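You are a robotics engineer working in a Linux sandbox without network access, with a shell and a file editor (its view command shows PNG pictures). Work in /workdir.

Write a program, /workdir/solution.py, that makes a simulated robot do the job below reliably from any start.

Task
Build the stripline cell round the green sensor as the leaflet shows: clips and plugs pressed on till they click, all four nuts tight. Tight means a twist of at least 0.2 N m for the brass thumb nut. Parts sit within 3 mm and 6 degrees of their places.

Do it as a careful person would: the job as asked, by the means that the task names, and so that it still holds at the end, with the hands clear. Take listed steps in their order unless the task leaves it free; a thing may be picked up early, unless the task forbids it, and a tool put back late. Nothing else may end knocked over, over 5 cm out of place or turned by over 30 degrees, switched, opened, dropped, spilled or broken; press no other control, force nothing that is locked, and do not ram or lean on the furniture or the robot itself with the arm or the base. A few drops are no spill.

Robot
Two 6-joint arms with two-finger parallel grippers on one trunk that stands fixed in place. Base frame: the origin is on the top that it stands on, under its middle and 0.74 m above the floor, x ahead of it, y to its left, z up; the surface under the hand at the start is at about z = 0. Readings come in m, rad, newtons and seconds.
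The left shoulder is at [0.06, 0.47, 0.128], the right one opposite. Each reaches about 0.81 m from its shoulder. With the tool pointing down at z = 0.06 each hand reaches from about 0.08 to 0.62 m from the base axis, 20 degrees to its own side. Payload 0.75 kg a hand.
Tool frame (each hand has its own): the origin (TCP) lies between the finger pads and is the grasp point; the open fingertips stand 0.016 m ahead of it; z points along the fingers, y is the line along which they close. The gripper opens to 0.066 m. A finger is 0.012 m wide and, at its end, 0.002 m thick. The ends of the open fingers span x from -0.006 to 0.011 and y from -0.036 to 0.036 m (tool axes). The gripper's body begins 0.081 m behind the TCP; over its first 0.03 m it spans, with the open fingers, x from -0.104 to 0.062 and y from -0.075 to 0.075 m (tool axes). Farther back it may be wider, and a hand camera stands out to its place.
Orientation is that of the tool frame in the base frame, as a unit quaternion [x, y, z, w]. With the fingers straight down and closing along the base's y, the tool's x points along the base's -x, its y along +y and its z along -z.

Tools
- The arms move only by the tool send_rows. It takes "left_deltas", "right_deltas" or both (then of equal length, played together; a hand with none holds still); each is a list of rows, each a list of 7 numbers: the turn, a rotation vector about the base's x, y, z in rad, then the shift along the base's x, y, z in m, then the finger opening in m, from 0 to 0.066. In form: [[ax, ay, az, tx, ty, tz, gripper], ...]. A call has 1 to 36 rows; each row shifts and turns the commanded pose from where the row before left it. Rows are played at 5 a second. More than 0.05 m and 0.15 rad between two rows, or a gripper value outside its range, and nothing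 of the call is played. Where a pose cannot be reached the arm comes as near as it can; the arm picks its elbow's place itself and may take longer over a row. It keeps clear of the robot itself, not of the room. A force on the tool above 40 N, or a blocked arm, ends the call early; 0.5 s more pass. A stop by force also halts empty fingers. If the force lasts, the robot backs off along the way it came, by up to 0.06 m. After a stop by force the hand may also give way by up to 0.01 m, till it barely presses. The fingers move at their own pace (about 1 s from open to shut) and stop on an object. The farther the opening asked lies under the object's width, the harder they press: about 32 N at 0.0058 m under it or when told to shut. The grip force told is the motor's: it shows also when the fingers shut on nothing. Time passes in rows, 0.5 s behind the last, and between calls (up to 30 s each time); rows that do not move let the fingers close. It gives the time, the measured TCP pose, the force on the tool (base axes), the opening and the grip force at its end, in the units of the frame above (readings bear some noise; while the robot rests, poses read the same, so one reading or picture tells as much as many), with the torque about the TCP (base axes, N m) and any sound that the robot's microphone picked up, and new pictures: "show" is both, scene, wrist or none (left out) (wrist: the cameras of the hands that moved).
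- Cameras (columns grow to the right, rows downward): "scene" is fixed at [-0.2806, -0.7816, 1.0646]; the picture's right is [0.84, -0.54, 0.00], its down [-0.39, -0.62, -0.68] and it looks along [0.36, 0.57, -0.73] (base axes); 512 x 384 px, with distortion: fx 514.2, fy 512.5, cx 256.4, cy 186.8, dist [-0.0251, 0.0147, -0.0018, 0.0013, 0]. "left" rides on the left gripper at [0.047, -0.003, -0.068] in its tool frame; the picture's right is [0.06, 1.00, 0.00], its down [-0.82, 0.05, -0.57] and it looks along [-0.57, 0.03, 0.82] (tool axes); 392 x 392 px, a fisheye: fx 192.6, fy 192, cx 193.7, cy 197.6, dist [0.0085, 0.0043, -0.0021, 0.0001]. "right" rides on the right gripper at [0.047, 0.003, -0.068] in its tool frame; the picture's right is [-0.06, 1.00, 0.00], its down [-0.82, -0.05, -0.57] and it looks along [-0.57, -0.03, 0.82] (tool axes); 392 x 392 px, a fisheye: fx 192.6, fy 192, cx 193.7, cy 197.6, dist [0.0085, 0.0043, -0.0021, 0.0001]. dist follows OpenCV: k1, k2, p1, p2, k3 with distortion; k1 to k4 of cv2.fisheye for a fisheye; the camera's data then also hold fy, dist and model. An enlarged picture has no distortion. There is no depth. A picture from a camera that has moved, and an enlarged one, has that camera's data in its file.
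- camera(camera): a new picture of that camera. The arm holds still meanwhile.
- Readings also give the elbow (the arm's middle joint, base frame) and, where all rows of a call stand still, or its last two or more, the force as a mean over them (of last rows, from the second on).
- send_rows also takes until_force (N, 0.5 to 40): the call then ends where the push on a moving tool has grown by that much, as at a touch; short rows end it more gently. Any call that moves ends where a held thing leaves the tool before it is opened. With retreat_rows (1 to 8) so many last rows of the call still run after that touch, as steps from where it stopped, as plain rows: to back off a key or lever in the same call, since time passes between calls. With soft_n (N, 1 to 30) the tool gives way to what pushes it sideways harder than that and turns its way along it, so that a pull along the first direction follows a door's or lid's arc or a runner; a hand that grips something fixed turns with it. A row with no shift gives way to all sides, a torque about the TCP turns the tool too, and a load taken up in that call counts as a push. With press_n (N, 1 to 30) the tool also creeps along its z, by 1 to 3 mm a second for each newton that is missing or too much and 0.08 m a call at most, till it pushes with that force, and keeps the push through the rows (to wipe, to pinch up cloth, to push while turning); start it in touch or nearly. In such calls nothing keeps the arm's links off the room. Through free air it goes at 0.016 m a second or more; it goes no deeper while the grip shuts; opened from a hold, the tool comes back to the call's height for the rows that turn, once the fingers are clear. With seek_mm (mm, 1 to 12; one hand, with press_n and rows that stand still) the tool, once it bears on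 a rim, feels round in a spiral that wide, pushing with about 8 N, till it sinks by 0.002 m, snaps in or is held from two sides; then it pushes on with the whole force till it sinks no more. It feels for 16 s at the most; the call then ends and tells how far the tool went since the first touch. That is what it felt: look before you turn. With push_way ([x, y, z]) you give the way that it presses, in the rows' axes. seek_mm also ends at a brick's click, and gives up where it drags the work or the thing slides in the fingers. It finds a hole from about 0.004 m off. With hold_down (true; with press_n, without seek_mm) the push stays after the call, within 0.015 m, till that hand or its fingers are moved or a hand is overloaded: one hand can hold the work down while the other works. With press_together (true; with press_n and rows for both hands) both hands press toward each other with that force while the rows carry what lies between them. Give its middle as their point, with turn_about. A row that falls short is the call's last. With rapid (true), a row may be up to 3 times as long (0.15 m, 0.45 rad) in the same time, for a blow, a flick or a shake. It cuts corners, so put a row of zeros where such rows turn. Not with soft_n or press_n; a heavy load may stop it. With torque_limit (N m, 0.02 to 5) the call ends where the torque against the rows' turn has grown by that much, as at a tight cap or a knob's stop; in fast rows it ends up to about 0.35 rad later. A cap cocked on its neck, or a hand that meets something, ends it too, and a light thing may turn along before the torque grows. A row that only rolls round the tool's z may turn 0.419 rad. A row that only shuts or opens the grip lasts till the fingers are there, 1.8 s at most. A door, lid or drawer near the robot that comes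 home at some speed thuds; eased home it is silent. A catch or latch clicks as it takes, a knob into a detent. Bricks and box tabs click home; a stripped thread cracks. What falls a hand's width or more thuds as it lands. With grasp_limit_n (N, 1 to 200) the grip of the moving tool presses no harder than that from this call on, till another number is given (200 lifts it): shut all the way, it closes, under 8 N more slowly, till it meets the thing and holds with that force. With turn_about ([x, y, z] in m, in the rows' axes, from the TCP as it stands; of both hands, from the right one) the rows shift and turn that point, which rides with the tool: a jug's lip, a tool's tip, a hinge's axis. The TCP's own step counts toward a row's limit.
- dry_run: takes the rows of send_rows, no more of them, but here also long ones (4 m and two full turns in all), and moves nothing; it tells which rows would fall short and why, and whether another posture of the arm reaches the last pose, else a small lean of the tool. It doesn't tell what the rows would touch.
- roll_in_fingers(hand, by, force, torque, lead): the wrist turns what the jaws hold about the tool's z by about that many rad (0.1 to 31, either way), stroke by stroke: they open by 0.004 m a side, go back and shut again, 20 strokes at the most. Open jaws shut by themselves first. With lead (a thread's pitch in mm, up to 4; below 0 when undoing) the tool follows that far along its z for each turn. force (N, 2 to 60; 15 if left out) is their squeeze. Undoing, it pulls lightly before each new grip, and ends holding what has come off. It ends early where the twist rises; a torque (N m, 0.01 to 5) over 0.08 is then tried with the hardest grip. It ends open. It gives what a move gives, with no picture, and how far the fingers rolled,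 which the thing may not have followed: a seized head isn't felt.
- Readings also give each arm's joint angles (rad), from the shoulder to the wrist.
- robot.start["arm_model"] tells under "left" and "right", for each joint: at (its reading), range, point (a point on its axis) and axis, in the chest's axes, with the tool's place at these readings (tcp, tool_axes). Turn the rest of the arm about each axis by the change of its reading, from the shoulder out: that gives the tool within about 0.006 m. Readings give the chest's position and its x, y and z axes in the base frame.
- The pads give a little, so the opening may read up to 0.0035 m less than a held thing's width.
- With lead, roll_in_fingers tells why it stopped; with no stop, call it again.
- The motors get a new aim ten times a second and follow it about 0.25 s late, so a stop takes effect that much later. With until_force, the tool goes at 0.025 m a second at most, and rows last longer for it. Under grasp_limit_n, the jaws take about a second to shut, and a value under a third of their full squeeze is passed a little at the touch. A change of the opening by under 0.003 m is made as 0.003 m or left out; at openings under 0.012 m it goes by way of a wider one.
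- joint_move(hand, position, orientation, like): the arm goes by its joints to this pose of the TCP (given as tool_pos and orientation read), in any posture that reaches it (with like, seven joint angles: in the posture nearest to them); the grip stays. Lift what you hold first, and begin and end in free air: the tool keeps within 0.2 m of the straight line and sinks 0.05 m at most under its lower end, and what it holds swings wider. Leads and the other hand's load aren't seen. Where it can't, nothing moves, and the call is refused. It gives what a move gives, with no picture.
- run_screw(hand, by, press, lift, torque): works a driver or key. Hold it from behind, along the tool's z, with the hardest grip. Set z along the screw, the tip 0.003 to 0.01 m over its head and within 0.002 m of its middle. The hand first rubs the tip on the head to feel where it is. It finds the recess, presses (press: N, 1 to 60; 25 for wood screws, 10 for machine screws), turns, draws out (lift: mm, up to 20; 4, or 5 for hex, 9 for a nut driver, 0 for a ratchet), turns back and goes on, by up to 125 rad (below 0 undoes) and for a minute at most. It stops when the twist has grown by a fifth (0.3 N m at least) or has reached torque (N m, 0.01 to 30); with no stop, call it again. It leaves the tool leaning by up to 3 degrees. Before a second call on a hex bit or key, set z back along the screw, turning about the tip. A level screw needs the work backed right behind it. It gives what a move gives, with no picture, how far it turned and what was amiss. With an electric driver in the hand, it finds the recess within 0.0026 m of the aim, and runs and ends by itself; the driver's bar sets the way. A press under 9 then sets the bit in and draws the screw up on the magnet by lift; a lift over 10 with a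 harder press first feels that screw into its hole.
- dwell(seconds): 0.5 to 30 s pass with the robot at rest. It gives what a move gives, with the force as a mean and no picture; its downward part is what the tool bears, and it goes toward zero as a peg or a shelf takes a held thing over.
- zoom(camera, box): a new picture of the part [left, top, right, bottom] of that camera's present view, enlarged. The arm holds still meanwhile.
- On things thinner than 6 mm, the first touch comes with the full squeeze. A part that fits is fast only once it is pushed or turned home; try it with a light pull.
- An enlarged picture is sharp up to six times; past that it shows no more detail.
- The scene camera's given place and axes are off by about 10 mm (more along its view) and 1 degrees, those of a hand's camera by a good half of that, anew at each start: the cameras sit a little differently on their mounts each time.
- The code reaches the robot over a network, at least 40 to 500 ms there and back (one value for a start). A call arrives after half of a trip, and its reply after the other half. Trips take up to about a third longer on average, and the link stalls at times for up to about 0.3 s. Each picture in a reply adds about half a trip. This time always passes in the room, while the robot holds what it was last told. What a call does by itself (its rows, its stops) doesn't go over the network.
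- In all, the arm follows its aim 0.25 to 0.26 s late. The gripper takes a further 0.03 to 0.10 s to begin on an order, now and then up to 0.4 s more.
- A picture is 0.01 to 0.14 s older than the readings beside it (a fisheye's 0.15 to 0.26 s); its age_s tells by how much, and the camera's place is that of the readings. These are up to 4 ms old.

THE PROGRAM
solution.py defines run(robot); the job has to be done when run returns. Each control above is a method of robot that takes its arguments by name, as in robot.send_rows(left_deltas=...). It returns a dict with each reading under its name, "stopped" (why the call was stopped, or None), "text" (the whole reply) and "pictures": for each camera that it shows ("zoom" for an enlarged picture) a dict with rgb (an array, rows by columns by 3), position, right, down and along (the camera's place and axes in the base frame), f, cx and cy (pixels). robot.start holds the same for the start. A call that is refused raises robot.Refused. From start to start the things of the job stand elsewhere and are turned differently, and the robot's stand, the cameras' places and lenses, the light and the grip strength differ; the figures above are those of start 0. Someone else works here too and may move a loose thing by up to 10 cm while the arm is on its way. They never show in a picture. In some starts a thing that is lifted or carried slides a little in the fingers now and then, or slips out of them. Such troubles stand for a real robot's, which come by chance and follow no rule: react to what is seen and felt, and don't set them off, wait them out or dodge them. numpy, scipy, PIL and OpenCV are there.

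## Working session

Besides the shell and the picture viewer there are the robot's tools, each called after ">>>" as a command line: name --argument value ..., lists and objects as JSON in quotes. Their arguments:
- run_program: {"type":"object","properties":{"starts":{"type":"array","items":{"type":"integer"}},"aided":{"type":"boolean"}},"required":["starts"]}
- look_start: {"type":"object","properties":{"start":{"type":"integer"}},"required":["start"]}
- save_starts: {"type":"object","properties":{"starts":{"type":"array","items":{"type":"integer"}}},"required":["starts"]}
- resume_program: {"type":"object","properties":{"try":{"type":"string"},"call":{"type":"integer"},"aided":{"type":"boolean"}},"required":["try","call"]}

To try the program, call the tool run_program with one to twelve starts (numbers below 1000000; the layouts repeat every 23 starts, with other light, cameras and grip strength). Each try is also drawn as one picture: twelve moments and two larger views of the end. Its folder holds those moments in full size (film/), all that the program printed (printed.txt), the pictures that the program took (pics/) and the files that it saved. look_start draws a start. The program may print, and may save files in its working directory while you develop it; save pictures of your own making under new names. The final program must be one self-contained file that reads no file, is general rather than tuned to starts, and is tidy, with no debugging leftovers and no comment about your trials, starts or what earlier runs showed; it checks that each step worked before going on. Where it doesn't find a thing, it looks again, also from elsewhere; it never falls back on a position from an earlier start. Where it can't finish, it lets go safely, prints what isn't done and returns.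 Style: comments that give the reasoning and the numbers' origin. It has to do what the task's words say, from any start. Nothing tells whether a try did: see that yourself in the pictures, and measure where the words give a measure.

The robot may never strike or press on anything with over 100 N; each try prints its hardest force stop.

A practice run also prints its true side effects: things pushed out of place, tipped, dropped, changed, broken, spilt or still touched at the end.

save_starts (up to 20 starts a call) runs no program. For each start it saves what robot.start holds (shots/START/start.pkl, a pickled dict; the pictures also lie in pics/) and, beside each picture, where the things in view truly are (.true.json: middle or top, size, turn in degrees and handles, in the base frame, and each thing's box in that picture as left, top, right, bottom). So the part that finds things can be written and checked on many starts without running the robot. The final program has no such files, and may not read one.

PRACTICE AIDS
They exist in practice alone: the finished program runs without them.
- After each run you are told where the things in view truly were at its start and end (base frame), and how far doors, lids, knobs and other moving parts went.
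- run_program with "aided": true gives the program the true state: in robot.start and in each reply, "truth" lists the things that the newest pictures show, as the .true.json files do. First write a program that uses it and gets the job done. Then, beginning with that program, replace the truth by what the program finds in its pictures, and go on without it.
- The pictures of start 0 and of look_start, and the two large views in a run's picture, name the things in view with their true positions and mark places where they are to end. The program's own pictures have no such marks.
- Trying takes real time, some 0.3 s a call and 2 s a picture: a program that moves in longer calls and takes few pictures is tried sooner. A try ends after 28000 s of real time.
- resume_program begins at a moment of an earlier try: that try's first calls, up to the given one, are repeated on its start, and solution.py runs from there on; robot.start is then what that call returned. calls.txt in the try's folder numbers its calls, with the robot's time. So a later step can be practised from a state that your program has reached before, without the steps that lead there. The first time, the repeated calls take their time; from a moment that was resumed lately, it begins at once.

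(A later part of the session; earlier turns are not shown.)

```bash
cd /workdir && cat src/90_run.py src/35_parts.py
```

```text
class Builder(Fitter):
    """The leaflet's steps, each tried anew while there is hope."""

    def __init__(self, robot):
        super().__init__(robot)
        self.troubles = (Trouble, robot.Refused)
        self.done = []

    @property
    def holder(self):
        return next((arm for arm in self.arms if arm.held), None)

    def persist(self, step, *arguments, tries=5):
        """Do a step; after a trouble, get the hands free of the work and begin it again."""
        for attempt in range(tries):
            try:
                return step(*arguments)
            except self.troubles as trouble:
                print(f"Trouble: {trouble}")
                self.recover()
                if attempt == tries - 1:
                    raise

    def recover(self):
        for arm in self.arms:
            if arm in self.parked:
                continue
            with contextlib.suppress(*self.troubles):
                arm.bear(0)
                if arm.held and not arm.feels(arm.held.kind):
                    arm.held, self.last_spot = None, arm.pose[:3, 3]
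                if not arm.held and arm.grip < arm.width - 2 * MM:      # shut on something that it isn't to carry
                    arm.set_grip(min(arm.width + 0.01, OPEN))
                if arm.pose[2, 3] < 0.16:
                    self.lift(arm)

    def dislodge(self, part):
        """Push a part out from where no grip gets round it. It has to be looked for anew, also if that can't be done."""
        plan = self.sweep_plan(part)
        if plan:
            plan = self.approach(plan, self.sweep_plan)
            self.sweep(plan)
            part = plan.part
        self.last_spot = part.middle
        self.bench.replace(part, None)

    def fetch(self, kind, aside):
        """Take up a part of this kind; gives the plan for it."""
        def replan(part):
            return self.plan(part, aside)
        plan = cheapest(map(replan, self.bench.lying(kind)))
        if not plan:
            self.dislodge(self.bench.lying(kind)[0])
            raise Trouble(f"the {kind.name} lay where it couldn't be taken")
        plan = self.approach(plan, replan)
        self.take(plan)
        return plan

    def locate(self, kind):
        """See to it that a part of this kind is in hand, or that it is known where they all are."""
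        if not self.holder and self.bench.missing(kind):
            self.hunt(kind, self.last_spot)

    def move(self, kind, aside=False):
        """Bring a part of this kind a stage on: onto its seat, or to a place from where that can be done."""
        plan = self.plan(self.holder.held, aside, self.holder) if self.holder else self.fetch(kind, aside)
        if not plan:
            raise Trouble(f"the {kind.name} can't be put anywhere as it is held")
        if plan.direct:
            seat = self.on_plate(plan.goal)
            if not self.insert(plan.arm, seat):          # a new grip may do better
                return self.move(kind, aside=True)
            part = Part(kind, shifted(self.plate.pose @ seat, Z * kind.proud))
        else:
            self.set_down(plan.arm, plan.goal)
            part = Part(kind, plan.goal)
        self.bench.loose.append(part)
        self.let_go(plan.arm, opening_for(kind))
        if plan.direct and not self.clicked:
            self.bench.replace(part, self.confirm(plan.arm, part))

    def fit(self, kind):
        """Put one part of this kind on its seat, by way of the bench where no hand can do it in one go."""
        for _ in range(6):
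            self.locate(kind)
            if self.bench.adopt(kind):
                return
            self.move(kind)
        raise Trouble(f"no way was found to bring the {kind.name} to its seat")

    def uncover_strip(self):
        """The roof may have slid onto the strip, and may hide it."""
        under, strips = Relief.of(self.bench.lying(ROOF)), self.bench.lying(STRIP)
        if self.holder or not strips or under.top(apply(strips[0].pose, STRIP.points), 2 * MM).any():
            self.locate(ROOF)
            self.move(ROOF, aside=True)

    def build(self):
        self.persist(self.take_stock, tries=2)
        for kind in STEPS:
            if kind is STRIP:
                self.persist(self.uncover_strip)
            for count in range(len(kind.seats)):
                self.persist(self.fill, kind, count + 1, tries=10)
            if kind is NUT:
                self.tighten_nuts()
            self.done.append(kind)

    def fill(self, kind, count):
        """See to it that this many parts of a kind are on their seats, and have clicked where they should."""
        while len(self.bench.on_seats(kind)) < count:
            self.fit(kind)
        if kind in PUSH_FITS and not self.clicked:
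            self.press_home(self.bench.on_seats(kind)[-1])

    def tighten_next(self):
        """Tighten the nut that has the farthest to go; gives False if none is left."""
        self.fill(NUT, len(NUT.seats))
        nuts = self.bench.on_seats(NUT)
        nut = min(nuts, key=lambda nut: (nut.tight, nut.turned))
        if nut.tight:
            return False
        before = nut.turned
        self.screw(nut)
        if nut.turned - before > 1:                      # it may have drawn the roof away from under the others
            for other in nuts:
                other.tight = False
        nut.tight = nut.turned > RUN_DOWN - 5
        if not nut.tight:                                # blocked nearly 1 mm early or more: the roof hangs on a stud
            for other in nuts:
                if other.turned:
                    self.loosen(other)
            self.shake_roof(*self.bench.on_seats(ROOF))
        return True

    def tighten_nuts(self):
        """Go round the nuts till each has been found tight after the last one that gave."""
        if all(self.persist(self.tighten_next) for _ in range(20)):
            raise Trouble("the nuts keep coming loose")

    def clear_off(self):
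        """Put down what is still held, and take the hands away."""
        for arm in self.arms:
            with contextlib.suppress(*self.troubles):
                if arm.held:
                    self.persist(self.move, arm.held.kind, True, tries=2)
            with contextlib.suppress(*self.troubles):
                self.persist(self.park, arm, tries=2)


def run(robot):
    builder = Builder(robot)
    try:
        builder.build()
        print("The cell is built.")
    except builder.troubles:
        print("Not done:", ", ".join(kind.name for kind in STEPS if kind not in builder.done))
    builder.clear_off()


# ---------------------------------------------------------------------------------------------
# The kit and the hand. Their measures (in mm) were taken from enlarged pictures.

def rod(colour, radius, z0, z1, x=0, y=0, bevel=0, **options):
    return Round(colour, *np.array([radius, z0, z1, x, y]) * MM, bevel=bevel * MM, **options)


def block(colour, xs, ys, zs, bevel=0, **options):
    return box(colour, *np.r_[sorted(xs), sorted(ys), sorted(zs)] * MM, bevel=bevel * MM, **options)


def hole(radius, z, x=0, y=0):
    """The mouth of a hole: a dark disc just off the face that it is in."""
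    z += 0.05 if z > 0 else -0.05
    return rod("black", radius, z, z, x, y)


def surface(solids, step):
    """Points all over the solids, about `step` apart."""
    points = []
    for solid in solids:
        for triangle in solid.corners[ConvexHull(solid.corners).simplices]:
            n = int(2 * np.ptp(triangle, axis=0).max() / step) + 1
            points.append(np.array([(a, b, n - a - b) for a in range(n + 1) for b in range(n + 1 - a)]) / n @ triangle)
    points = np.vstack(points)
    sparse = points[np.unique(points // step, axis=0, return_index=True)[1]]
    return np.vstack([sparse] + [solid.corners for solid in solids])


# The plate's frame has x across the plate, y along it toward the blue jack, and its origin on the top face.
PLATE_TOP = 12 * MM
JACK_Y, PIN_Y, STUD_X, STUD_Y = 140, 90, 56, 52
JACK_H, PIN_H, STUD_H = 12.5, 46, 88
SIGNS = (1, -1)
PINS = [(0, s * PIN_Y) for s in SIGNS]
STUDS = [(u * STUD_X, s * STUD_Y) for s in SIGNS for u in SIGNS]

PLATE = [block("grey", (-75, 75), (-165, 165), (-8, 0), foot=False)]
PLATE += [rod("grey", 3, 0, STUD_H, x, y, bevel=1.5) for x, y in STUDS]
for s, colour in zip(SIGNS, ("blue", "red")):
    PLATE += [rod(colour, 16, 0.7, 0.7, 0, s * JACK_Y), rod("grey", 9, 0, JACK_H, 0, s * JACK_Y, foot=False),
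              hole(4, JACK_H, 0, s * JACK_Y), rod("brass", 3, 0, PIN_H, 0, s * PIN_Y, bevel=1.2),
              block("grey", (-22.3, 22.3), (s * 29.5, s * 32.3), (0, 5), foot=False)]
    PLATE += [block("grey", (u * 19.5, u * 22.3), (s * 12, s * 29.5), (0, 5), foot=False) for u in SIGNS]

UPRIGHT, INVERTED, LYING, ON_END = np.eye(3), about(Y, np.pi), about(Y, np.pi / 2), about(X, np.pi / 2)


class Kind:
    """A sort of part. Its frame stands on the face that it is seated on, with z up as it is built in.

    The pads close on its `width`, `hold` above that face. `rests` are the ways in which it can lie loose.
    `seats` are its places on the plate. It first meets its pin, stud or socket `entry` above them, and
    goes down freely till it is `proud` above them; from there it has to be pressed or screwed.
    """

    def __init__(self, name, colour, solids, width, hold, rests, seats, entry, proud=0):
        self.name, self.colour, self.solids, self.rests = name, MATERIALS.index(colour), solids, rests
        self.width, self.hold, self.entry, self.proud = np.array([width, hold, entry, proud]) * MM
        self.seats = [frame(p=np.array(seat) * MM) for seat in seats]
        self.round = isinstance(solids[0], Round)
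        self.points = surface([solid for solid in solids if solid.z1 > solid.z0], 8 * MM)
        self.large = np.ptp(solids[0].corners) > 0.15


def tube(radius, length, bore):
    return [rod("grey", radius, 0, length), hole(bore, 0), hole(bore, length)]


def plug(colour, length, y):
    solids = [rod(colour, 8.3, 11, length, bevel=1.5, foot=False), rod("steel", 9.2, 0, 11), rod("steel", 3.1, -8.3, 0)]
    return Kind(f"{colour} plug", colour, solids, 16.6, 20, ANY_WAY, [(0, y, JACK_H)], 8.3, 4.5)


ANY_WAY = [UPRIGHT, LYING, INVERTED]
STRIP_OUTLINE = np.array([(10, -100), (24, -60), (24, 60), (10, 100), (-10, 100), (-24, 60), (-24, -60), (-10, -100)])
SENSOR = Kind("sensor", "green", [block("green", (-18, 18), (-28, 28), (0, 18), bevel=2)],
              36, 12, ANY_WAY + [ON_END], [(0, 0, 0)], 5)
INSULATOR = Kind("insulator", "grey", tube(10, 34, 3.25),
                 20, 22, [UPRIGHT, LYING], [(x, y, 0) for x, y in PINS], PIN_H)
STRIP = Kind("strip", "copper", [Slab("copper", STRIP_OUTLINE * MM, 0, 2 * MM)] + [hole(3.4, 2, x, y) for x, y in PINS],
             48, 1.5, [UPRIGHT], [(0, 0, 34)], PIN_H - 34)
CLIP = Kind("clip", "black", [rod("black", 8, 0, 15, bevel=2), hole(3.1, 0)],
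            16, 8.5, ANY_WAY, [(x, y, 36) for x, y in PINS], PIN_H - 36, 1.5)
PILLAR = Kind("pillar", "grey", tube(9, 72, 3.4),
              18, 58, [UPRIGHT, LYING], [(x, y, 0) for x, y in STUDS], STUD_H)
ROOF = Kind("roof", "black", [block("grey", (-70, 70), (-100, 100), (0, 3)),
                              block("black", (-8.5, 8.5), (-24.5, 24.5), (3, 27), bevel=2)]
            + [hole(3.5, 3, x, y) for x, y in STUDS], 17, 14, [UPRIGHT], [(0, 0, 72)], STUD_H - 72)
NUT = Kind("nut", "brass", [rod("brass", 12.75, 6, 17), rod("brass", 8, 0, 6), hole(3.3, 0), hole(3.3, 17)],
           25.5, 11, ANY_WAY, [(x, y, 75) for x, y in STUDS], STUD_H - 75, 6.5)
BLUE_PLUG, RED_PLUG = plug("blue", 40, JACK_Y), plug("red", 30, -JACK_Y)
PLUGS = [BLUE_PLUG, RED_PLUG]
PUSH_FITS = [CLIP, *PLUGS]
STEPS = [SENSOR, INSULATOR, STRIP, CLIP, PILLAR, ROOF, NUT, *PLUGS]       # the leaflet's order
# This grey block is no part of the cell, but unless it is known it can be taken for pillars on their sides.
HOLDER = Kind("holder", "grey", [block("grey", (-18, 18), (-45, 45), (0, 12))] + [hole(3.7, 12, 0, s * 25) for s in SIGNS],
              36, 0, [UPRIGHT], [(0, 0, 0)], 0)
PEG = [rod("grey", 3, 0, 28)]                            # what a pillar stands on in its rack

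# A finger's corners in the tool frame, with y counted from the tip of its pad: its end, its root and its carriage.
FINGER = [np.array([(-1.5, 0, 16), (6, 0, 16), (8.5, 1.6, 16), (-1.5, 2, 16),
                    (-25.5, 6.7, -50), (-25.5, 26, -45), (21, 26, -45), (21, 6.7, -50), (16.6, 19.8, -25)]) * MM,
          block("black", (-28, 28), (7, 26), (-50, -45)).corners, block("black", (-18, 18), (7, 26), (-81, -45)).corners]
# The rest of the hand: its rail, its motor, and a camera on either side.
PALM = [block("black", *sides) for sides in (((-22, 22), (-72, 72), (-103, -81)), ((-30, 30), (-20, 20), (-135, -100)),
                                             ((-104, -55), (-21, 21), (-140, -100)), ((20, 62), (-8, 8), (-100, -81)),
                                             ((43, 62), (-8, 8), (-88, -66)))]


@functools.lru_cache(None)
def fingers(width):
    """Both fingers at this opening (mm), 0.7 mm thicker all round: no edge that near to them can be trusted."""
    skin = 0.7 * MM * AROUND
    return [Convex("black", ((corners[:, None] + skin).reshape(-1, 3) + Y * width * MM / 2) * [1, s, 1])
            for corners in FINGER for s in SIGNS]


FINGER_POINTS = surface([Convex("black", FINGER[0])], 5 * MM)
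CARRIAGE_POINTS = surface([Convex("black", corners) for corners in FINGER[1:]], 10 * MM)
PALM_POINTS = surface(PALM, 10 * MM)


def hand_points(opening):
    """Points on the fingers, and on the rest of the hand."""
    slim, bulky = (np.vstack([(points + Y * opening / 2) * [1, s, 1] for s in SIGNS])
                   for points in (FINGER_POINTS, CARRIAGE_POINTS))
    return slim, np.vstack([bulky, PALM_POINTS])


# The robot's own fixed parts: the camera mast, whose pole leans back, and the arms' feet.
FEET = [Body([rod("black", 105, 0, 15), rod("black", 68, 15, 170), block("black", (-200, 0), (-50, 50), (0, 70))],
             flat(0.06, s * 0.47)) for s in SIGNS]
STAND = [Body([rod("grey", 50, 0, 48), rod("black", 38, 48, 105)], frame()),
         Body([rod("black", 23, z, z + 25) for z in range(0, 400, 25)], frame(about(Y, -20 * DEG), [0, 0, 0.09])), *FEET]

# The leaflet is an A3 sheet that leans back on a wedge; the bench's back wall stands just behind it.
EASEL = [Convex("grey", [(x, y, z) for x, z in ((-0.006, 0), (0.15, 0), (0.135, 0.265)) for y in (-0.213, 0.213)])]
WALL = [block("grey", (160, 400), (-700, 700), (0, 700))]
LEAFLET_LEAN = frame(about(Y, -62.5 * DEG))
```

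```bash
cd /workdir && cat src/60_arm.py src/40_fit.py
```

```text
# ---------------------------------------------------------------------------------------------
# Moving an arm and looking with it

OPEN = 0.066
CHEST = np.array([0, 0, 0.128])


class Trouble(Exception):
    """A step went wrong in a way that a new look and a new try may put right."""


def pointing(yaw, lean=np.zeros(3)):
    """Tool axes with the fingers down, turned about the vertical, then by the rotation vector `lean`."""
    return turn(lean) @ about(Z, yaw) @ about(Y, np.pi)


class Arm:
    # Friction lets each joint rest this far to either side of its command (measured by small reversals).
    PLAY = np.array([4, 12, 7, 2, 1.5, 4]) * 0.001
    SAG = np.array([0, 0.04, 0.03, 0, 0.02, 0])         # rad that a joint hangs below its command, for each metre of lever
    STIFFNESS = np.array([43, 265, 227, 78, 37, 10])    # N m for each rad between a joint and its command
    # The robot keeps a hand off that arm's foot. As fitted to what dry_run tells, these points of the hand stay
    # this far from a point 28 mm over the middle of the foot.
    GUARDS = np.array([(1, 32, 6, 124), (1, -32, 6, 124), (-5, 30, -77, 164), (-5, -30, -77, 164),
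                       (-67, 0, -96, 141), (60, 0, -89, 114)]) * MM

    def __init__(self, robot, side):
        self.robot, self.side = robot, side
        self.sign = 1 if side == "left" else -1
        self.chain = Chain(robot.start["arm_model"][side], CHEST)
        self.bent = Bent(self.chain)
        self.trim = frame()                              # what the last look found the model to be off by, here
        self.grip = OPEN
        self.held = None                                 # the part in the fingers, with its pose in the tool frame
        self.shunned = []                                # tool poses at which something went wrong
        self.clicks = 0
        self.note(robot.start)
        self.aim = self.q - self.sag(self.q)             # the robot's command, in joint angles
        self.pull = self.q                               # where that would bring the joints, but for friction or a touch
        first = Picture(robot.start["pictures"][side])
        self.told_mount = inverse(self.chain.pose(self.q)) @ told_pose(robot.start["pictures"][side])
        self.mount = fit_mount(first, self.told_mount, self.width)
        hue = first.hue[first.shows(first.grid)]         # most of what is both blue and lit is the bench top
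        self.table_hue = np.median(hue[(hue[:, 1] - hue[:, 0] > 0.25) & (hue[:, 2] > 3.9)], 0)

    def note(self, reply):
        def read(name):
            return reply[f"{self.side}_{name}"]
        tool = frame(Rotation.from_quat(read("orientation")).as_matrix(), read("tool_pos"))
        self.q = self.chain.refine(np.array(read("joint angles"))[JOINTS], 0.0005, tool)      # read to 1 mrad
        self.width, self.force = read("gripper_width"), np.array(read("wrist_force"))
        self.twist = -(read("wrist_torque") @ tool[:3, 2])      # against a turn about the tool's z
        heard = " ".join(re.findall("heard:.*", reply["text"]))
        self.clicks += heard.count("snap") + heard.count("click") - heard.count("pop")      # a pop: it came off again
        return reply

    @property
    def pose(self):
        return self.trim @ self.bent.pose(self.q)

    def load(self, tool):
        """What the fingers hold, as it stands with the tool at this pose."""
        return [self.held.moved(tool @ self.held.pose)] if self.held else []

    def sag(self, q):
        return self.SAG * self.chain.levers(q)

    def solve(self, T):
        return self.bent.solve(inverse(self.trim) @ T)

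    def foot_room(self, q):
        """How far the hand is from where the robot would hold it back (m)."""
        guards = apply(self.chain.pose(q), self.GUARDS[:, :3]) - np.r_[self.chain.shoulder[:2], 28 * MM]
        return (norm(guards, axis=-1) - self.GUARDS[:, 3]).min(-1)

    def room(self, q):
        """How far a posture is from what the arm can't or mustn't do (rad; below 0: beyond)."""
        room = np.minimum(self.chain.room(q), self.foot_room(q) / 0.03)
        if self.side == "left":
            # A shelf stands just beside this arm's foot. When the upper arm, 0.3 m long and 0.04 m thick,
            # leans back, it has to stay over that foot.
            outward = (0.02 - 0.3 * np.sin(q[..., 1])) * np.sin(q[..., 0])
            room = np.minimum(room, (0.065 - outward) / 0.1)
        return room

    def link_points(self, q):
        """Points along the middle of the forearm and the wrist."""
        elbow, wrist, tool = self.chain.links(q)
        palm = tool[..., :3, 3] - 0.14 * tool[..., :3, 2]
        return np.stack([elbow + s * (wrist - elbow) for s in np.linspace(0, 1, 9)] + [(wrist + palm) / 2, palm], -2)

    def send(self, rows, **options):
        rows = [[*map(float, np.r_[row[3:], row[:3]]), float(self.grip)] for row in rows]
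        reply = self.note(self.robot.send_rows(**{f"{self.side}_deltas": rows}, **options))
        if reply["stopped"]:                             # the robot then takes its measured pose for the command
            self.aim, self.pull = self.q, self.q + self.sag(self.q)
        return reply

    def command(self, joints, rest, touching):
        """Pull the joints toward these angles, a row for each, and let `rest` more rows pass.

        In free air, a joint that ends a little farther than its play from there only shows an error of the model.
        When `touching` something, that distance is pressure, and the next move has to give it back.
        """
        aims = self.aim + (joints - self.pull) - (self.sag(joints) - self.sag(self.pull))
        poses, rows = self.chain.pose(np.vstack([self.aim, aims])), []
        for row in list(gap(poses[1:], poses[:-1])) + [np.zeros(6)] * rest:
            pieces = int(max(norm(row[:3]) / 0.048, norm(row[3:]) / 0.145)) + 1
            rows += [row / pieces] * pieces
        for i in range(0, len(rows), 36):
            stopped = self.send(rows[i:i + 36])["stopped"]
            if stopped:
                raise Trouble(f"the {self.side} arm stopped: {stopped}")
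        self.aim, self.pull = aims[-1], joints[-1] if touching else self.within_play(joints[-1])
        if not touching and np.abs(self.pull - joints[-1]).max() > 0.03:      # held back, by the robot or by a thing
            self.settle_aim()

    def within_play(self, q):
        return np.clip(q, self.q - self.PLAY, self.q + self.PLAY)

    @property
    def wrist(self):
        """How far the last joint is turned about the tool's z."""
        return self.q[5] * self.chain.senses[5]

    def roll(self, angle, **options):
        """Turn the last joint alone, about the tool's z; gives False if a stop cut that short."""
        axis = self.chain.pose(self.aim)[:3, 2]
        n = int(abs(angle) / 0.41) + 1
        if self.send([np.r_[0, 0, 0, axis * angle / n]] * n, **options)["stopped"]:
            return False
        step = np.eye(6)[5] * self.chain.senses[5] * angle
        self.aim, self.pull = self.aim + step, self.pull + step
        return True

    def settle_aim(self):
        """Command outright the pose that keeps the arm where it is; a stop or a move that fell short leaves it in doubt."""
        self.aim = self.q - self.sag(self.q)
        T = self.chain.pose(self.aim)
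        with contextlib.suppress(self.robot.Refused):
            self.note(self.robot.joint_move(hand=self.side, position=T[:3, 3].tolist(), like=np.insert(self.aim, 2, 0).tolist(),
                                            orientation=Rotation.from_matrix(T[:3, :3]).as_quat().tolist()))
        self.pull = self.within_play(self.aim + self.sag(self.q))

    def follow(self, path, rest=1, touching=False):
        """Pass through these joint angles, and take up the play of each joint that turns back."""
        lag, ahead, commands = self.within_play(self.pull) - self.q, self.q, []
        for q in path:
            moves = np.abs(q - ahead) > 0.0006           # about the readings' own error
            lag = np.where(moves, self.PLAY * np.sign(q - ahead), lag)
            ahead = np.where(moves, q, ahead)
            commands.append(q + lag)
        self.command(np.array(commands), rest, touching)

    def bear(self, force, slide=np.zeros(3)):
        """Push straight down with this force (N) on what the tool touches, and slide on it; with none, just ease off.

        A command that merely lies deeper would also push sideways, by a fifth of the force or more. So each
        joint is set off by just what its own share of the load takes, with 0.4 for the sliding friction.
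        """
        _, J = derivative(lambda q: self.chain.pose(q)[:3, 3], self.q)
        offset = force * (0.4 * unit(slide) - Z) @ J / self.STIFFNESS + self.solve(shifted(self.pose, slide)) - self.solve(self.pose)
        goal = self.q + offset + np.clip(offset, -self.PLAY, self.PLAY)
        rows = 2 + int(force / 6 + norm(slide) / MM)
        self.command(np.linspace(self.pull, goal, rows + 1)[1:], 2 if force else 0, True)

    def line(self, T, step=0.02, touching=False):
        """Go straight to T, by `step` a row; gives how far the tool ends above T."""
        start = self.pose
        way = gap(T, start)
        n = int(np.ceil(max(norm(way[:3]) / step, norm(way[3:]) / 0.1, 1)))
        self.follow(self.solve(nudged(start, np.outer(np.arange(1, n + 1) / n, way))), 1, touching)
        return self.pose[2, 3] - T[2, 3]

    def reach(self, T, aside, upright, step=0.01):
        """Go to T, and correct till the tool is this near to it. Any move scatters by about 0.8 mm each way."""
        for _ in range(3):
            if abs(self.line(T, step)) < upright and norm((T - self.pose)[:2, 3]) < aside:
                break

    def set_grip(self, opening):
        self.grip = opening
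        self.send([np.zeros(6)])

    def feels(self, kind):
        """Whether the shut fingers are as far apart as this kind is wide; their pads give by about 1.3 mm."""
        return abs(self.width + 1.3 * MM - kind.width) < 3.5 * MM

    def joint_path(self, corners):
        """Joint angles along straight stretches between the corners, in rows of 35 mm and 0.11 rad at most."""
        path = []
        for a, b in zip(corners, corners[1:]):
            fine = np.linspace(a, b, 9)
            poses = self.chain.pose(fine)
            steps = gap(poses[1:], poses[:-1])
            n = 8 * max(norm(steps[:, :3], axis=1).max() / 0.035, norm(steps[:, 3:], axis=1).max() / 0.11)
            path += list(np.linspace(a, b, int(n) + 2)[1:])

    def view(self, data):
        """The joints creep a little after a move; the camera's place tells where they have got to."""
        self.q = self.chain.refine(self.q, 0.01, told_pose(data) @ inverse(self.told_mount))
        return View(data, self)

    def look(self):
        return self.view(self.robot.camera(camera=self.side)["pictures"][self.side])

    def zoom(self, view, points):
        """An enlarged picture of the region round these points."""
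        uv = view.project(points)
        middle = (uv.min(0) + uv.max(0)) / 2
        half = np.clip(0.5 * np.ptp(uv, axis=0).max() + 4, 33, 120)   # more than six times shows nothing new
        middle = np.clip(middle, half, view.size - half)
        region = [int(round(v)) for v in np.r_[middle - half, middle + half]]
        return self.view(self.robot.zoom(camera=self.side, box=region)["pictures"]["zoom"])

    def gaze(self, target, distance, R):
        """The tool pose with axes R that has the target well in view, above the fingers in the picture."""
        eye = target - distance * (R @ unit([-0.15, 0, 1]))
        return frame(R, eye - R @ self.mount[:3, 3])


# ---------------------------------------------------------------------------------------------
# Fitting models to the edges in pictures

class Outline:
    """Where the targets' visible edges should lie in a view, and the materials to both sides of each."""

    def __init__(self, view, targets, others=None, pitch=4.0):
        eye = view.eye
        rows = [body.edges(eye, pitch / view.scale(body.middle)) for body in targets]
        p, t, out, sharp = (np.concatenate(column) for column in zip(*rows))
        uv = view.project(p)
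        tangent = view.project(p + 1e-4 * t) - uv
        keep = norm(tangent, axis=1) * norm(p - eye, axis=1) > 0.15e-4 * view.f[0]      # not seen end on
        tangent = unit(tangent)
        normal = np.c_[-tangent[:, 1], tangent[:, 0]]
        # One ray tells whether the edge is hidden, and one to each side what it should look like.
        sight = sharp + 2e-4 * out - eye
        rays = np.stack([unit(sight)] + [view.sight(view.project(sharp) + s * normal) for s in (-1.5, 1.5)])
        depth, material, _ = cast(targets, eye, rays)
        keep &= depth[0] > norm(sight, axis=1) - 3e-4
        self.whole = int(keep.sum())
        if others is not None:
            far, behind, _ = cast(others + [view.hand], eye, rays)
            keep &= view.shows(uv) & (far > norm(sight, axis=1) - 3e-4).all(0)
            material = np.where(far < depth, behind, material)
        self.p, self.uv, self.tangent, self.normal = p[keep], uv[keep], tangent[keep], normal[keep]
        self.materials = material[1:, keep].T
        self.count = int(keep.sum())


class Trace(Outline):
    """An outline with the picture's contrast across each of its edges."""
    STEP = 0.5                                           # px between the samples of a profile

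    def __init__(self, view, targets, others, reach, pitch=4.0):
        super().__init__(view, targets, others, pitch)
        self.offsets = np.arange(-reach, reach + 1e-6, self.STEP)
        # How many pixels an edge moves across itself for each metre that its point moves.
        self.slope = np.stack([np.sum((view.project(self.p + 1e-5 * d) - self.uv) * self.normal, 1)
                               for d in (X, Y, Z)], 1) / 1e-5
        self.contrast = self._contrast(view) if self.count else np.zeros((0, len(self.offsets)))

    def _contrast(self, view):
        across = np.r_[self.offsets[0] - self.STEP, self.offsets, self.offsets[-1] + self.STEP]
        grid = self.uv[:, None] + across[:, None] * self.normal[:, None]
        beyond = view.at(view.odds, grid[:, [0, -1]])    # where nothing known lies behind, it may be a tray
        sides = np.where((self.materials == TABLE) & (beyond[..., WOOD] > beyond[..., TABLE]), WOOD, self.materials)
        profile = np.mean([view.sample(view.soft, grid + s * self.tangent[:, None]) for s in (-1.2, 0, 1.2)], 0)
        change = (profile[:, 2:] - profile[:, :-2]) / (2 * self.STEP)

        def stress_hue(v):                               # shading changes brightness, but hardly the hue
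            return v - 0.5 * v.mean(-1, keepdims=True)

        change = stress_hue(change)
        expected = stress_hue(TONES[sides[:, 1]] - TONES[sides[:, 0]])
        along = np.einsum("ijk,ik->ij", change, unit(expected))
        telling = norm(expected, axis=1) > 2.5
        size = np.where(telling[:, None], np.maximum(along, 0), 0.7 * norm(change, axis=-1))
        return size * view.shows(grid[:, 1:-1], 1)

    def match(self, guess, spread):
        """Where each edge most likely lies (px from its model), given a guess, and how far to trust it."""
        c = self.contrast
        padded = np.pad(c, ((0, 0), (1, 1)), mode="edge")
        left, right = padded[:, :-2], padded[:, 2:]
        peak = (c > left) & (c >= right)
        place = self.offsets + self.STEP * np.clip(0.5 * (left - right) / np.minimum(left - 2 * c + right, -1e-9), -1, 1)
        strength = peak * c ** 2 / (c ** 2 + 0.25 ** 2) * c / (c.max(1, keepdims=True) + 1e-9)
        odds = strength * np.exp(-0.5 * ((place - guess[:, None]) / spread) ** 2)
        total = odds.sum(1)
        return (odds * place).sum(1) / (total + 1e-12), total / (total + 0.15)

    def jacobian(self, origin):
        """Edge shift for a (shift, turn about origin) of the model."""
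        return np.c_[self.slope, np.cross(self.p - origin, self.slope)]


def solve_edges(traces, jacobians, prior, offset, spreads, noise=1.0):
    """Most likely step of the unknowns, their information matrix and each edge's trust.

    `prior` is the information on the unknowns and `offset` how far they already are from its mean.
    The match window narrows from round to round, so that wrong edges drop out. Each is off by `noise` px at least.
    """
    step = np.zeros(len(offset))
    for spread in spreads:
        info, pull, trusts = prior.copy(), -prior @ offset, []
        for trace, J in zip(traces, jacobians):
            place, trust = trace.match(J @ step, spread)
            weight = trust / max(noise, spread) ** 2
            info = info + J.T @ (J * weight[:, None])
            pull = pull + J.T @ (weight * place)
            trusts.append(trust)
        step = np.linalg.solve(info, pull)
    return step, info, np.concatenate(trusts)


def narrowing(reach):
    """Match windows (px) for round after round, from `reach` down to under a pixel."""
    rounds = []
    while reach > 1.2:
        rounds.append(reach * np.array([1, 0.8, 0.65, 0.55, 0.5]))
        reach /= 2
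    return rounds + [np.array([1.2, 1, 0.8, 0.8])]


def fit_body(views, body, others, prior, reach, mean=None, rough=0.0):
    """The body where its edges fit the views, the information on its middle's pose, and the edges' mean trust.

    `prior` is the information on the pose `mean` beforehand, and `reach` (m) how far off an edge may be.
    The model's own shape is off by `rough` (m). That is the same along a whole arc, so it doesn't average out.
    """
    to_middle = frame(p=body.own_middle)
    mean = (body.pose if mean is None else mean) @ to_middle
    scales = np.array([view.scale(body.middle) for view in views])
    for spreads in narrowing(reach * scales.max()):
        spreads = np.maximum(spreads, rough * scales.max())
        traces = [Trace(view, [body], others, 2 * spreads[0] * scale / scales.max() + 1, max(4, spreads[0]))
                  for view, scale in zip(views, scales)]
        noise = max(1.0, rough * scales.max() * np.sqrt(sum(trace.count for trace in traces) / 4))
        step, info, trust = solve_edges(traces, [trace.jacobian(body.middle) for trace in traces], prior,
                                        gap(body.pose @ to_middle, mean), spreads, noise)
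        body = body.moved(nudged(body.pose @ to_middle, step) @ inverse(to_middle))
    # Steel may mirror just what lies behind it, so those of its edges that don't show are not held against the fit.
    steel = np.concatenate([(trace.materials == STEEL).any(1) for trace in traces])
    return body, info, trust.sum() / (np.where(steel, trust, 1).sum() + 5)


def colour_match(view, body, others):
    """How well the picture has the body's colours where it should show, and what share of it does show."""
    corners = view.project(body.corners)
    uv = np.stack(np.meshgrid(*np.linspace(corners.min(0), corners.max(0), 24).T), -1).reshape(-1, 2)
    rays = view.sight(uv)
    depth, material, which = cast([body], view.eye, rays)
    telling = (which == 0) & (material != STEEL)
    shown = telling & (depth < cast(others + [view.hand], view.eye, rays)[0]) & view.shows(uv)
    if not shown.any():
        return 0.0, 0.0
    odds = view.at(view.odds, uv[shown] + AROUND[:, None, :2])
    odds = (odds / odds[..., :STEEL].max(-1, keepdims=True)).max(0)         # blur mixes the colours at a rim
    return odds[np.arange(shown.sum()), material[shown]].mean(), shown.sum() / telling.sum()


def boundary(view, inner, outer, materials, same=False):
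    """How well pairs of pixels show the given materials inside and something else outside.

    Another shade of the same material counts by half, unless that is the `same` that should lie behind.
    """
    def odds(uv):
        return np.take_along_axis(view.at(view.odds, uv), np.broadcast_to(materials, uv.shape[:-1])[..., None], -1)[..., 0]
    contrast = np.square(view.at(view.soft, inner) - view.at(view.soft, outer)).sum(-1)
    return odds(inner) * np.maximum(1 - odds(outer), (1 if same else 0.5) * contrast / (contrast + 1))


def rim_scores(view, body, shifts, margin, unknown, ground):
    """How well each point of the body's outline fits when it is moved by each of the shifts, and the ways inward.

    The picture is judged `margin` px to both sides of the outline.
    """
    outline = Outline(view, [body], pitch=max(2 * margin, 3))
    rim = (outline.materials == TABLE).sum(1) == 1
    inward = outline.normal[rim] * np.where(outline.materials[rim, 0] == TABLE, 1, -1)[:, None]
    inner, outer = (outline.uv[rim] + s * margin * inward + shifts[:, None] for s in SIGNS)
    blind = view.at(unknown, inner) | view.at(unknown, outer) | ~view.shows(inner, 0)
    return np.where(blind, 0.3, boundary(view, inner, outer, outline.materials[rim].max(1), ground == GREY)), inward


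def stands_out(view, body):
    """Whether the picture has an edge on every side of the body; the rim or corner of a plate has it on two at most."""
    (scores,), inward = rim_scores(view, body, np.zeros((1, 2)), 2, view.covered([]), GREY)
    sides = SPINS[::3, :2, 0] @ inward.T > 0.5
    return (sides @ scores >= 0.2 * sides.sum(1)).all()
```

```bash
cd /workdir && cat dev/spies.py dev/t49.py dev/mk.py dev/brief.py dev/butter.py; ls dev runs | head -120 | tr '\n' ' '
```

```text
spy(Arm,'send',lambda r,a,*x,**k:tell(r) and 'torque grew' not in tell(r) and say('   ',tell(r)))
def post(r): return 'E' if r.rest is ON_END else 'L' if r.rest is LYING else 'I' if r.rest is INVERTED else 'U'
spy(Worker,'examine',lambda r,W,a,p,v=None:say('  seen',p.kind.name,a.side[0],*((mmdeg(gap(r.pose,p.pose))[:5].round(1),r.trust,post(r),r.bottom/MM) if r else ['NONE'])))
_ch=Fitter.check_hold
def ch(W,a,v):
    h=a.held.pose; _ch(W,a,v); say('  held',mmdeg(gap(a.held.pose,h)).round(1)[[0,1,2,4]],[round(float(f.trust),2) for f in W.fits],'w',a.width/MM)
Fitter.check_hold=ch
_ta=Fitter.take_aim
def ta(W,a,*x):
    p=W.plate.pose; r=None
    try: r=_ta(W,a,*x); return r
    finally: say('  plate',mmdeg(gap(W.plate.pose,p))[[0,1,5]].round(1),np.array(getattr(W,"trusts",[0,0,0])),'trim',mmdeg(gap(a.pose,a.bent.pose(a.q))).round(1),r)
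Fitter.take_aim=ta
GOAL=[None]
_ins=Fitter.insert
def ins(W,a,goal):
    GOAL[0]=W,goal
    try: return _ins(W,a,goal)
    finally: GOAL[0]=None
Fitter.insert=ins
def where(a): return mmdeg(gap(a.pose@a.held.pose,GOAL[0][0].plate.pose@GOAL[0][1])).round(1)[:3] if GOAL[0] is not None else ''
spy(Arm,'line',lambda r,a,T,step=0,touching=False:touching and GOAL[0] is not None and say('    at',where(a),a.force))
_bear=Arm.bear
def bear(a,f,*x):
    p=a.pose; _bear(a,f,*x)
    if f>5: say('    bear',f,mmdeg(gap(a.pose,p)).round(1)[:3],where(a),a.force)
Arm.bear=bear
TW=[]
spy(Arm,'roll',lambda r,a,ang,**k:(ang>0 and TW.append(('' if ang<0.1 else '*' if ang<1 else f'[{(a.pose[2,3]-.1075)/MM:.0f}]')+f'{100*a.twist:.0f}'+('' if r else 'STOP'))))
_screw=Fitter.screw
def screw(W,n):
    TW.clear(); t=n.turned
    try: return _screw(W,n)
    finally: say('screw',n.at[:2],t,n.turned,' '.join(TW))
Fitter.screw=screw
spy(Worker,'follow_plate',lambda r,W,a,v:max(W.trusts)<0.52 and say('  weak plate',np.array(W.trusts)))
_take=Fitter.take
def take(W,p):
    say('take',p.part.kind.name,p.arm.side[0],'direct' if p.direct else f'to {p.goal[:2,3].round(2)}',p.cost,round(lean_of(p.pick)/DEG),round(lean_of(p.goal@p.grip)/DEG),p.part.middle.round(3).tolist()); _take(W,p)
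Fitter.take=take
spy(Worker,'take_stock',lambda r,W:say('missing',[(k.name,W.bench.missing(k)) for k in STEPS if W.bench.missing(k)],'weak',[(p.kind.name,round(float(p.trust),2)) for p in W.bench.loose if p.trust<0.5]))
spy(Worker,'hunt',lambda r,W,k,s:say('hunt',k.name,[(p.middle.round(3).tolist(),post(p),round(float(p.trust),2)) for p in W.bench.lying(k)]))
_rec=Builder.recover
def rec(W): say('TROUBLE above'); _rec(W)
Builder.recover=rec
_fit=Builder.fit
def fit(W,k):
    checkpoint(W,f'{k.name.split()[0]}{len(k.seats)-len(W.bench.open_seats(k))}'); return _fit(W,k)
Builder.fit=fit
_run=run
def run(robot):
    try: _run(Rec(robot))
    finally: save_log()
spy(Fitter,'sweep',lambda r,W,p:say('sweep',p.part.kind.name,p.arm.side[0],p.part.middle.round(3).tolist(),(p.goal-p.part.pose)[:2,3]/MM,p.cost,round(lean_of(p.pick)/DEG),p.arm.force))
_sa=Arm.settle_aim
def sa(a):
    p,aim=a.pose,a.aim; c=sys._getframe(1).f_code.co_name; _sa(a)
    if c=='command' or norm(gap(a.pose,p)[:3])>6*MM: say('resync',c,sys._getframe(3).f_code.co_name,a.side[0],mmdeg(gap(a.chain.pose(a.aim),a.chain.pose(aim))).round(0),'moved',mmdeg(gap(a.pose,p)).round(0))
Arm.settle_aim=sa
import sys; sys.path.insert(0,'dev')
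from lib import *
np.set_printoptions(precision=1,suppress=True,linewidth=200,sign=' ',floatmode='fixed')
C=pickle.load(open('tmp/holds1.pkl','rb'))+pickle.load(open('tmp/holds2.pkl','rb'))
C.sort(key=lambda c:c['kind'])
def hold(c,start,rough=0.15,ac=0.3):
    v=c['zoom']; k=KIND[c['kind']]; behind=[Body(s,p) for s,p in c['behind']]; axes=np.kron(np.eye(2),v.tool[:3,:3])
    def fit(part, shift, tilt, reach):
        prior = certainty(np.array([shift, ac, shift]) * MM, np.array([0.5, tilt, 0.5]) * DEG)
        part, _, trust = fit_body([v], part, behind, axes @ prior @ axes.T, reach * MM, rough=rough*MM); part.trust = trust * colours_agree([v], part, []); return part
    p=Part(k,v.tool@squared(start))
    return [fit(p,1.5,1,2),fit(p,5,2,8),fit(p,4,10,8)]
if __name__=='__main__':
  for c in C:
    v=c['zoom']; d=lambda T:mmdeg(gap(T,c['before']))[[0,1,2,4]]
    print(c['run'][:3],c['run'][9:],c['i'],c['kind'][:6],d(c['after']),'|',*[f"{d(inverse(v.tool)@q.pose)}{q.trust:.2f}" for q in hold(c,c['before'])])
import glob,sys
src=''.join(open(f).read() for f in sorted(glob.glob('/workdir/src/*.py')))
if len(sys.argv)>1:
    src+=open('/workdir/dev/head.py').read()+''.join(open(f'/workdir/dev/{n}.py').read() for n in sys.argv[1:])
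open('/workdir/solution.py','w').write(src); compile(src,'s','exec'); print(len(src.splitlines()),'lines')
# python dev/brief.py RUN... : one line per fit, plus troubles
import sys,re
def tk(r):
    m=re.search(r" ([lr]) (direct|to \[.*?\]) (\S+) (\d+) (\d+)",r); return f"{m[1]} {m[2].replace(chr(100)+chr(105)+chr(114)+chr(101)+chr(99)+chr(116),str())}{float(m[3]):.1f} {m[4]}/{m[5]}"
for run in sys.argv[1:]:
    print('==',run); line=''
    for l in open(f'/workdir/runs/{run}/trace.txt'):
        l=l.rstrip(); m=re.match(r'\[(\d+)\]\s+(\w+)(.*)',l)
        if not m: print(line); line=''; print('!!',l[:200]); continue
        n,w,r=m.groups(); a=r.split()
        if w=='CP':
            if line: print(line)
            line=f'{n} {a[0]} {a[1]}s/{a[2]}:'
        elif w=='take': line+=f' take({tk(r)})'
        elif w=='held':
            v=[float(x) for x in re.findall(r'-?\d+\.?\d*',r)]
            line+=' h' if max(map(abs,v[:3]))<3 and abs(v[3])<4 and max(v[4:7])>0.45 else f" H{v[:4]}{max(v[4:7])}"
        elif w=='plate':
            v=[float(x) for x in re.findall(r'-?\d+\.?\d*',r)]
            if max(map(abs,v[:2]))>3 or max(v[3:6])<0.55 or (len(v)>12 and v[12]<0.5): line+=f' P{v[:3]}{max(v[3:6])}/{v[12:]}'
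        elif w=='seen':
            if 'NONE' in r: line+=' seenNONE'; continue
            v=[float(x) for x in re.findall(r'-?\d+\.?\d*',r)]
            line+=f' s{v[5]:.2f}'[:1]+f's{v[5]:.2f}'.replace('0.','.')+(f'{v[:3]}' if max(map(abs,v[:3]))>5 else '')
        elif w=='at':
            v=[float(x) for x in re.findall(r'-?\d+\.?\d*',r)]; line+=f' {v[2]:.0f}'+(f'({v[0]:.0f},{v[1]:.0f})' if max(map(abs,v[:2]))>2.5 else '')
        elif w=='bear': line+='b' if a[0]=='7' else f' B{a[0]}'
        elif w=='heard': line+=' <'+r[2:30]+'>'
        elif w=='TROUBLE': pass
        else: line+=f'\n   [{n}] {w}{r[:260]}\n'
    print(line)
# stress test: the first carry of some parts is cut short and the fingers open
import random
RND=random.Random(); DROPPED=set()
_follow=Arm.follow
def follow(a,path,rest=1,touching=False):
    key=a.held and (a.held.kind.name,FITS[0])
    if a.held and len(path)>9 and key not in DROPPED and not touching:
        DROPPED.add(key)
        if RND.random()<DROP_RATE:
            _follow(a,path[:RND.randint(2,len(path))],0)
            say('DROP',a.held.kind.name,(a.pose@a.held.pose)[:3,3].round(3).tolist())
            a.set_grip(min(a.width+0.008,OPEN)); a.set_grip(0)
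            raise Trouble('dropped')
    return _follow(a,path,rest,touching)
Arm.follow=follow
FITS=[0]; DROP_RATE=0.6
_fill=Builder.fill
def fill(W,k,n): FITS[0]=n; return _fill(W,k,n)
Builder.fill=fill
dev: _all.py _res.py brief.py butter.py cam0.py col1.py col2.py ctl1.py ctl2.py dimfit.py dims.py e1.py e2.py e3.py e4.py ed.py exp_head.py fing1.py fing2.py head.py kin1.py kin2.py lib.py m1.py m2.py m3.py m4.py m5.py mk.py noscrew.py platefit.py probe.py res.py s1.py shw.py spies.py t1.py t10.py t11.py t12.py t13.py t14.py t15.py t16.py t17.py t18.py t19.py t2.py t20.py t21.py t22.py t23.py t24.py t25.py t26.py t27.py t28.py t29.py t3.py t30.py t31.py t32.py t33.py t34.py t35.py t36.py t37.py t38.py t39.py t4.py t40.py t41.py t42.py t43.py t44.py t45.py t46.py t47.py t48.py t49.py t5.py t50.py t51.py t52.py t6.py t7.py t8.py t9.py x0.py x1.py x2.py x3.py x4.py  runs: 002_start1 003_start0 004_start1 005_start1 006_start1 006_start3 007_start1 008_start5 009_start5 010_start0 010_start13 010_start2 010_start6 011_start13 012_start0 012_start1 012_start11 012_start13 012_start5 012_start6 013_start1 014_start1 015_start1 016_start1 
```

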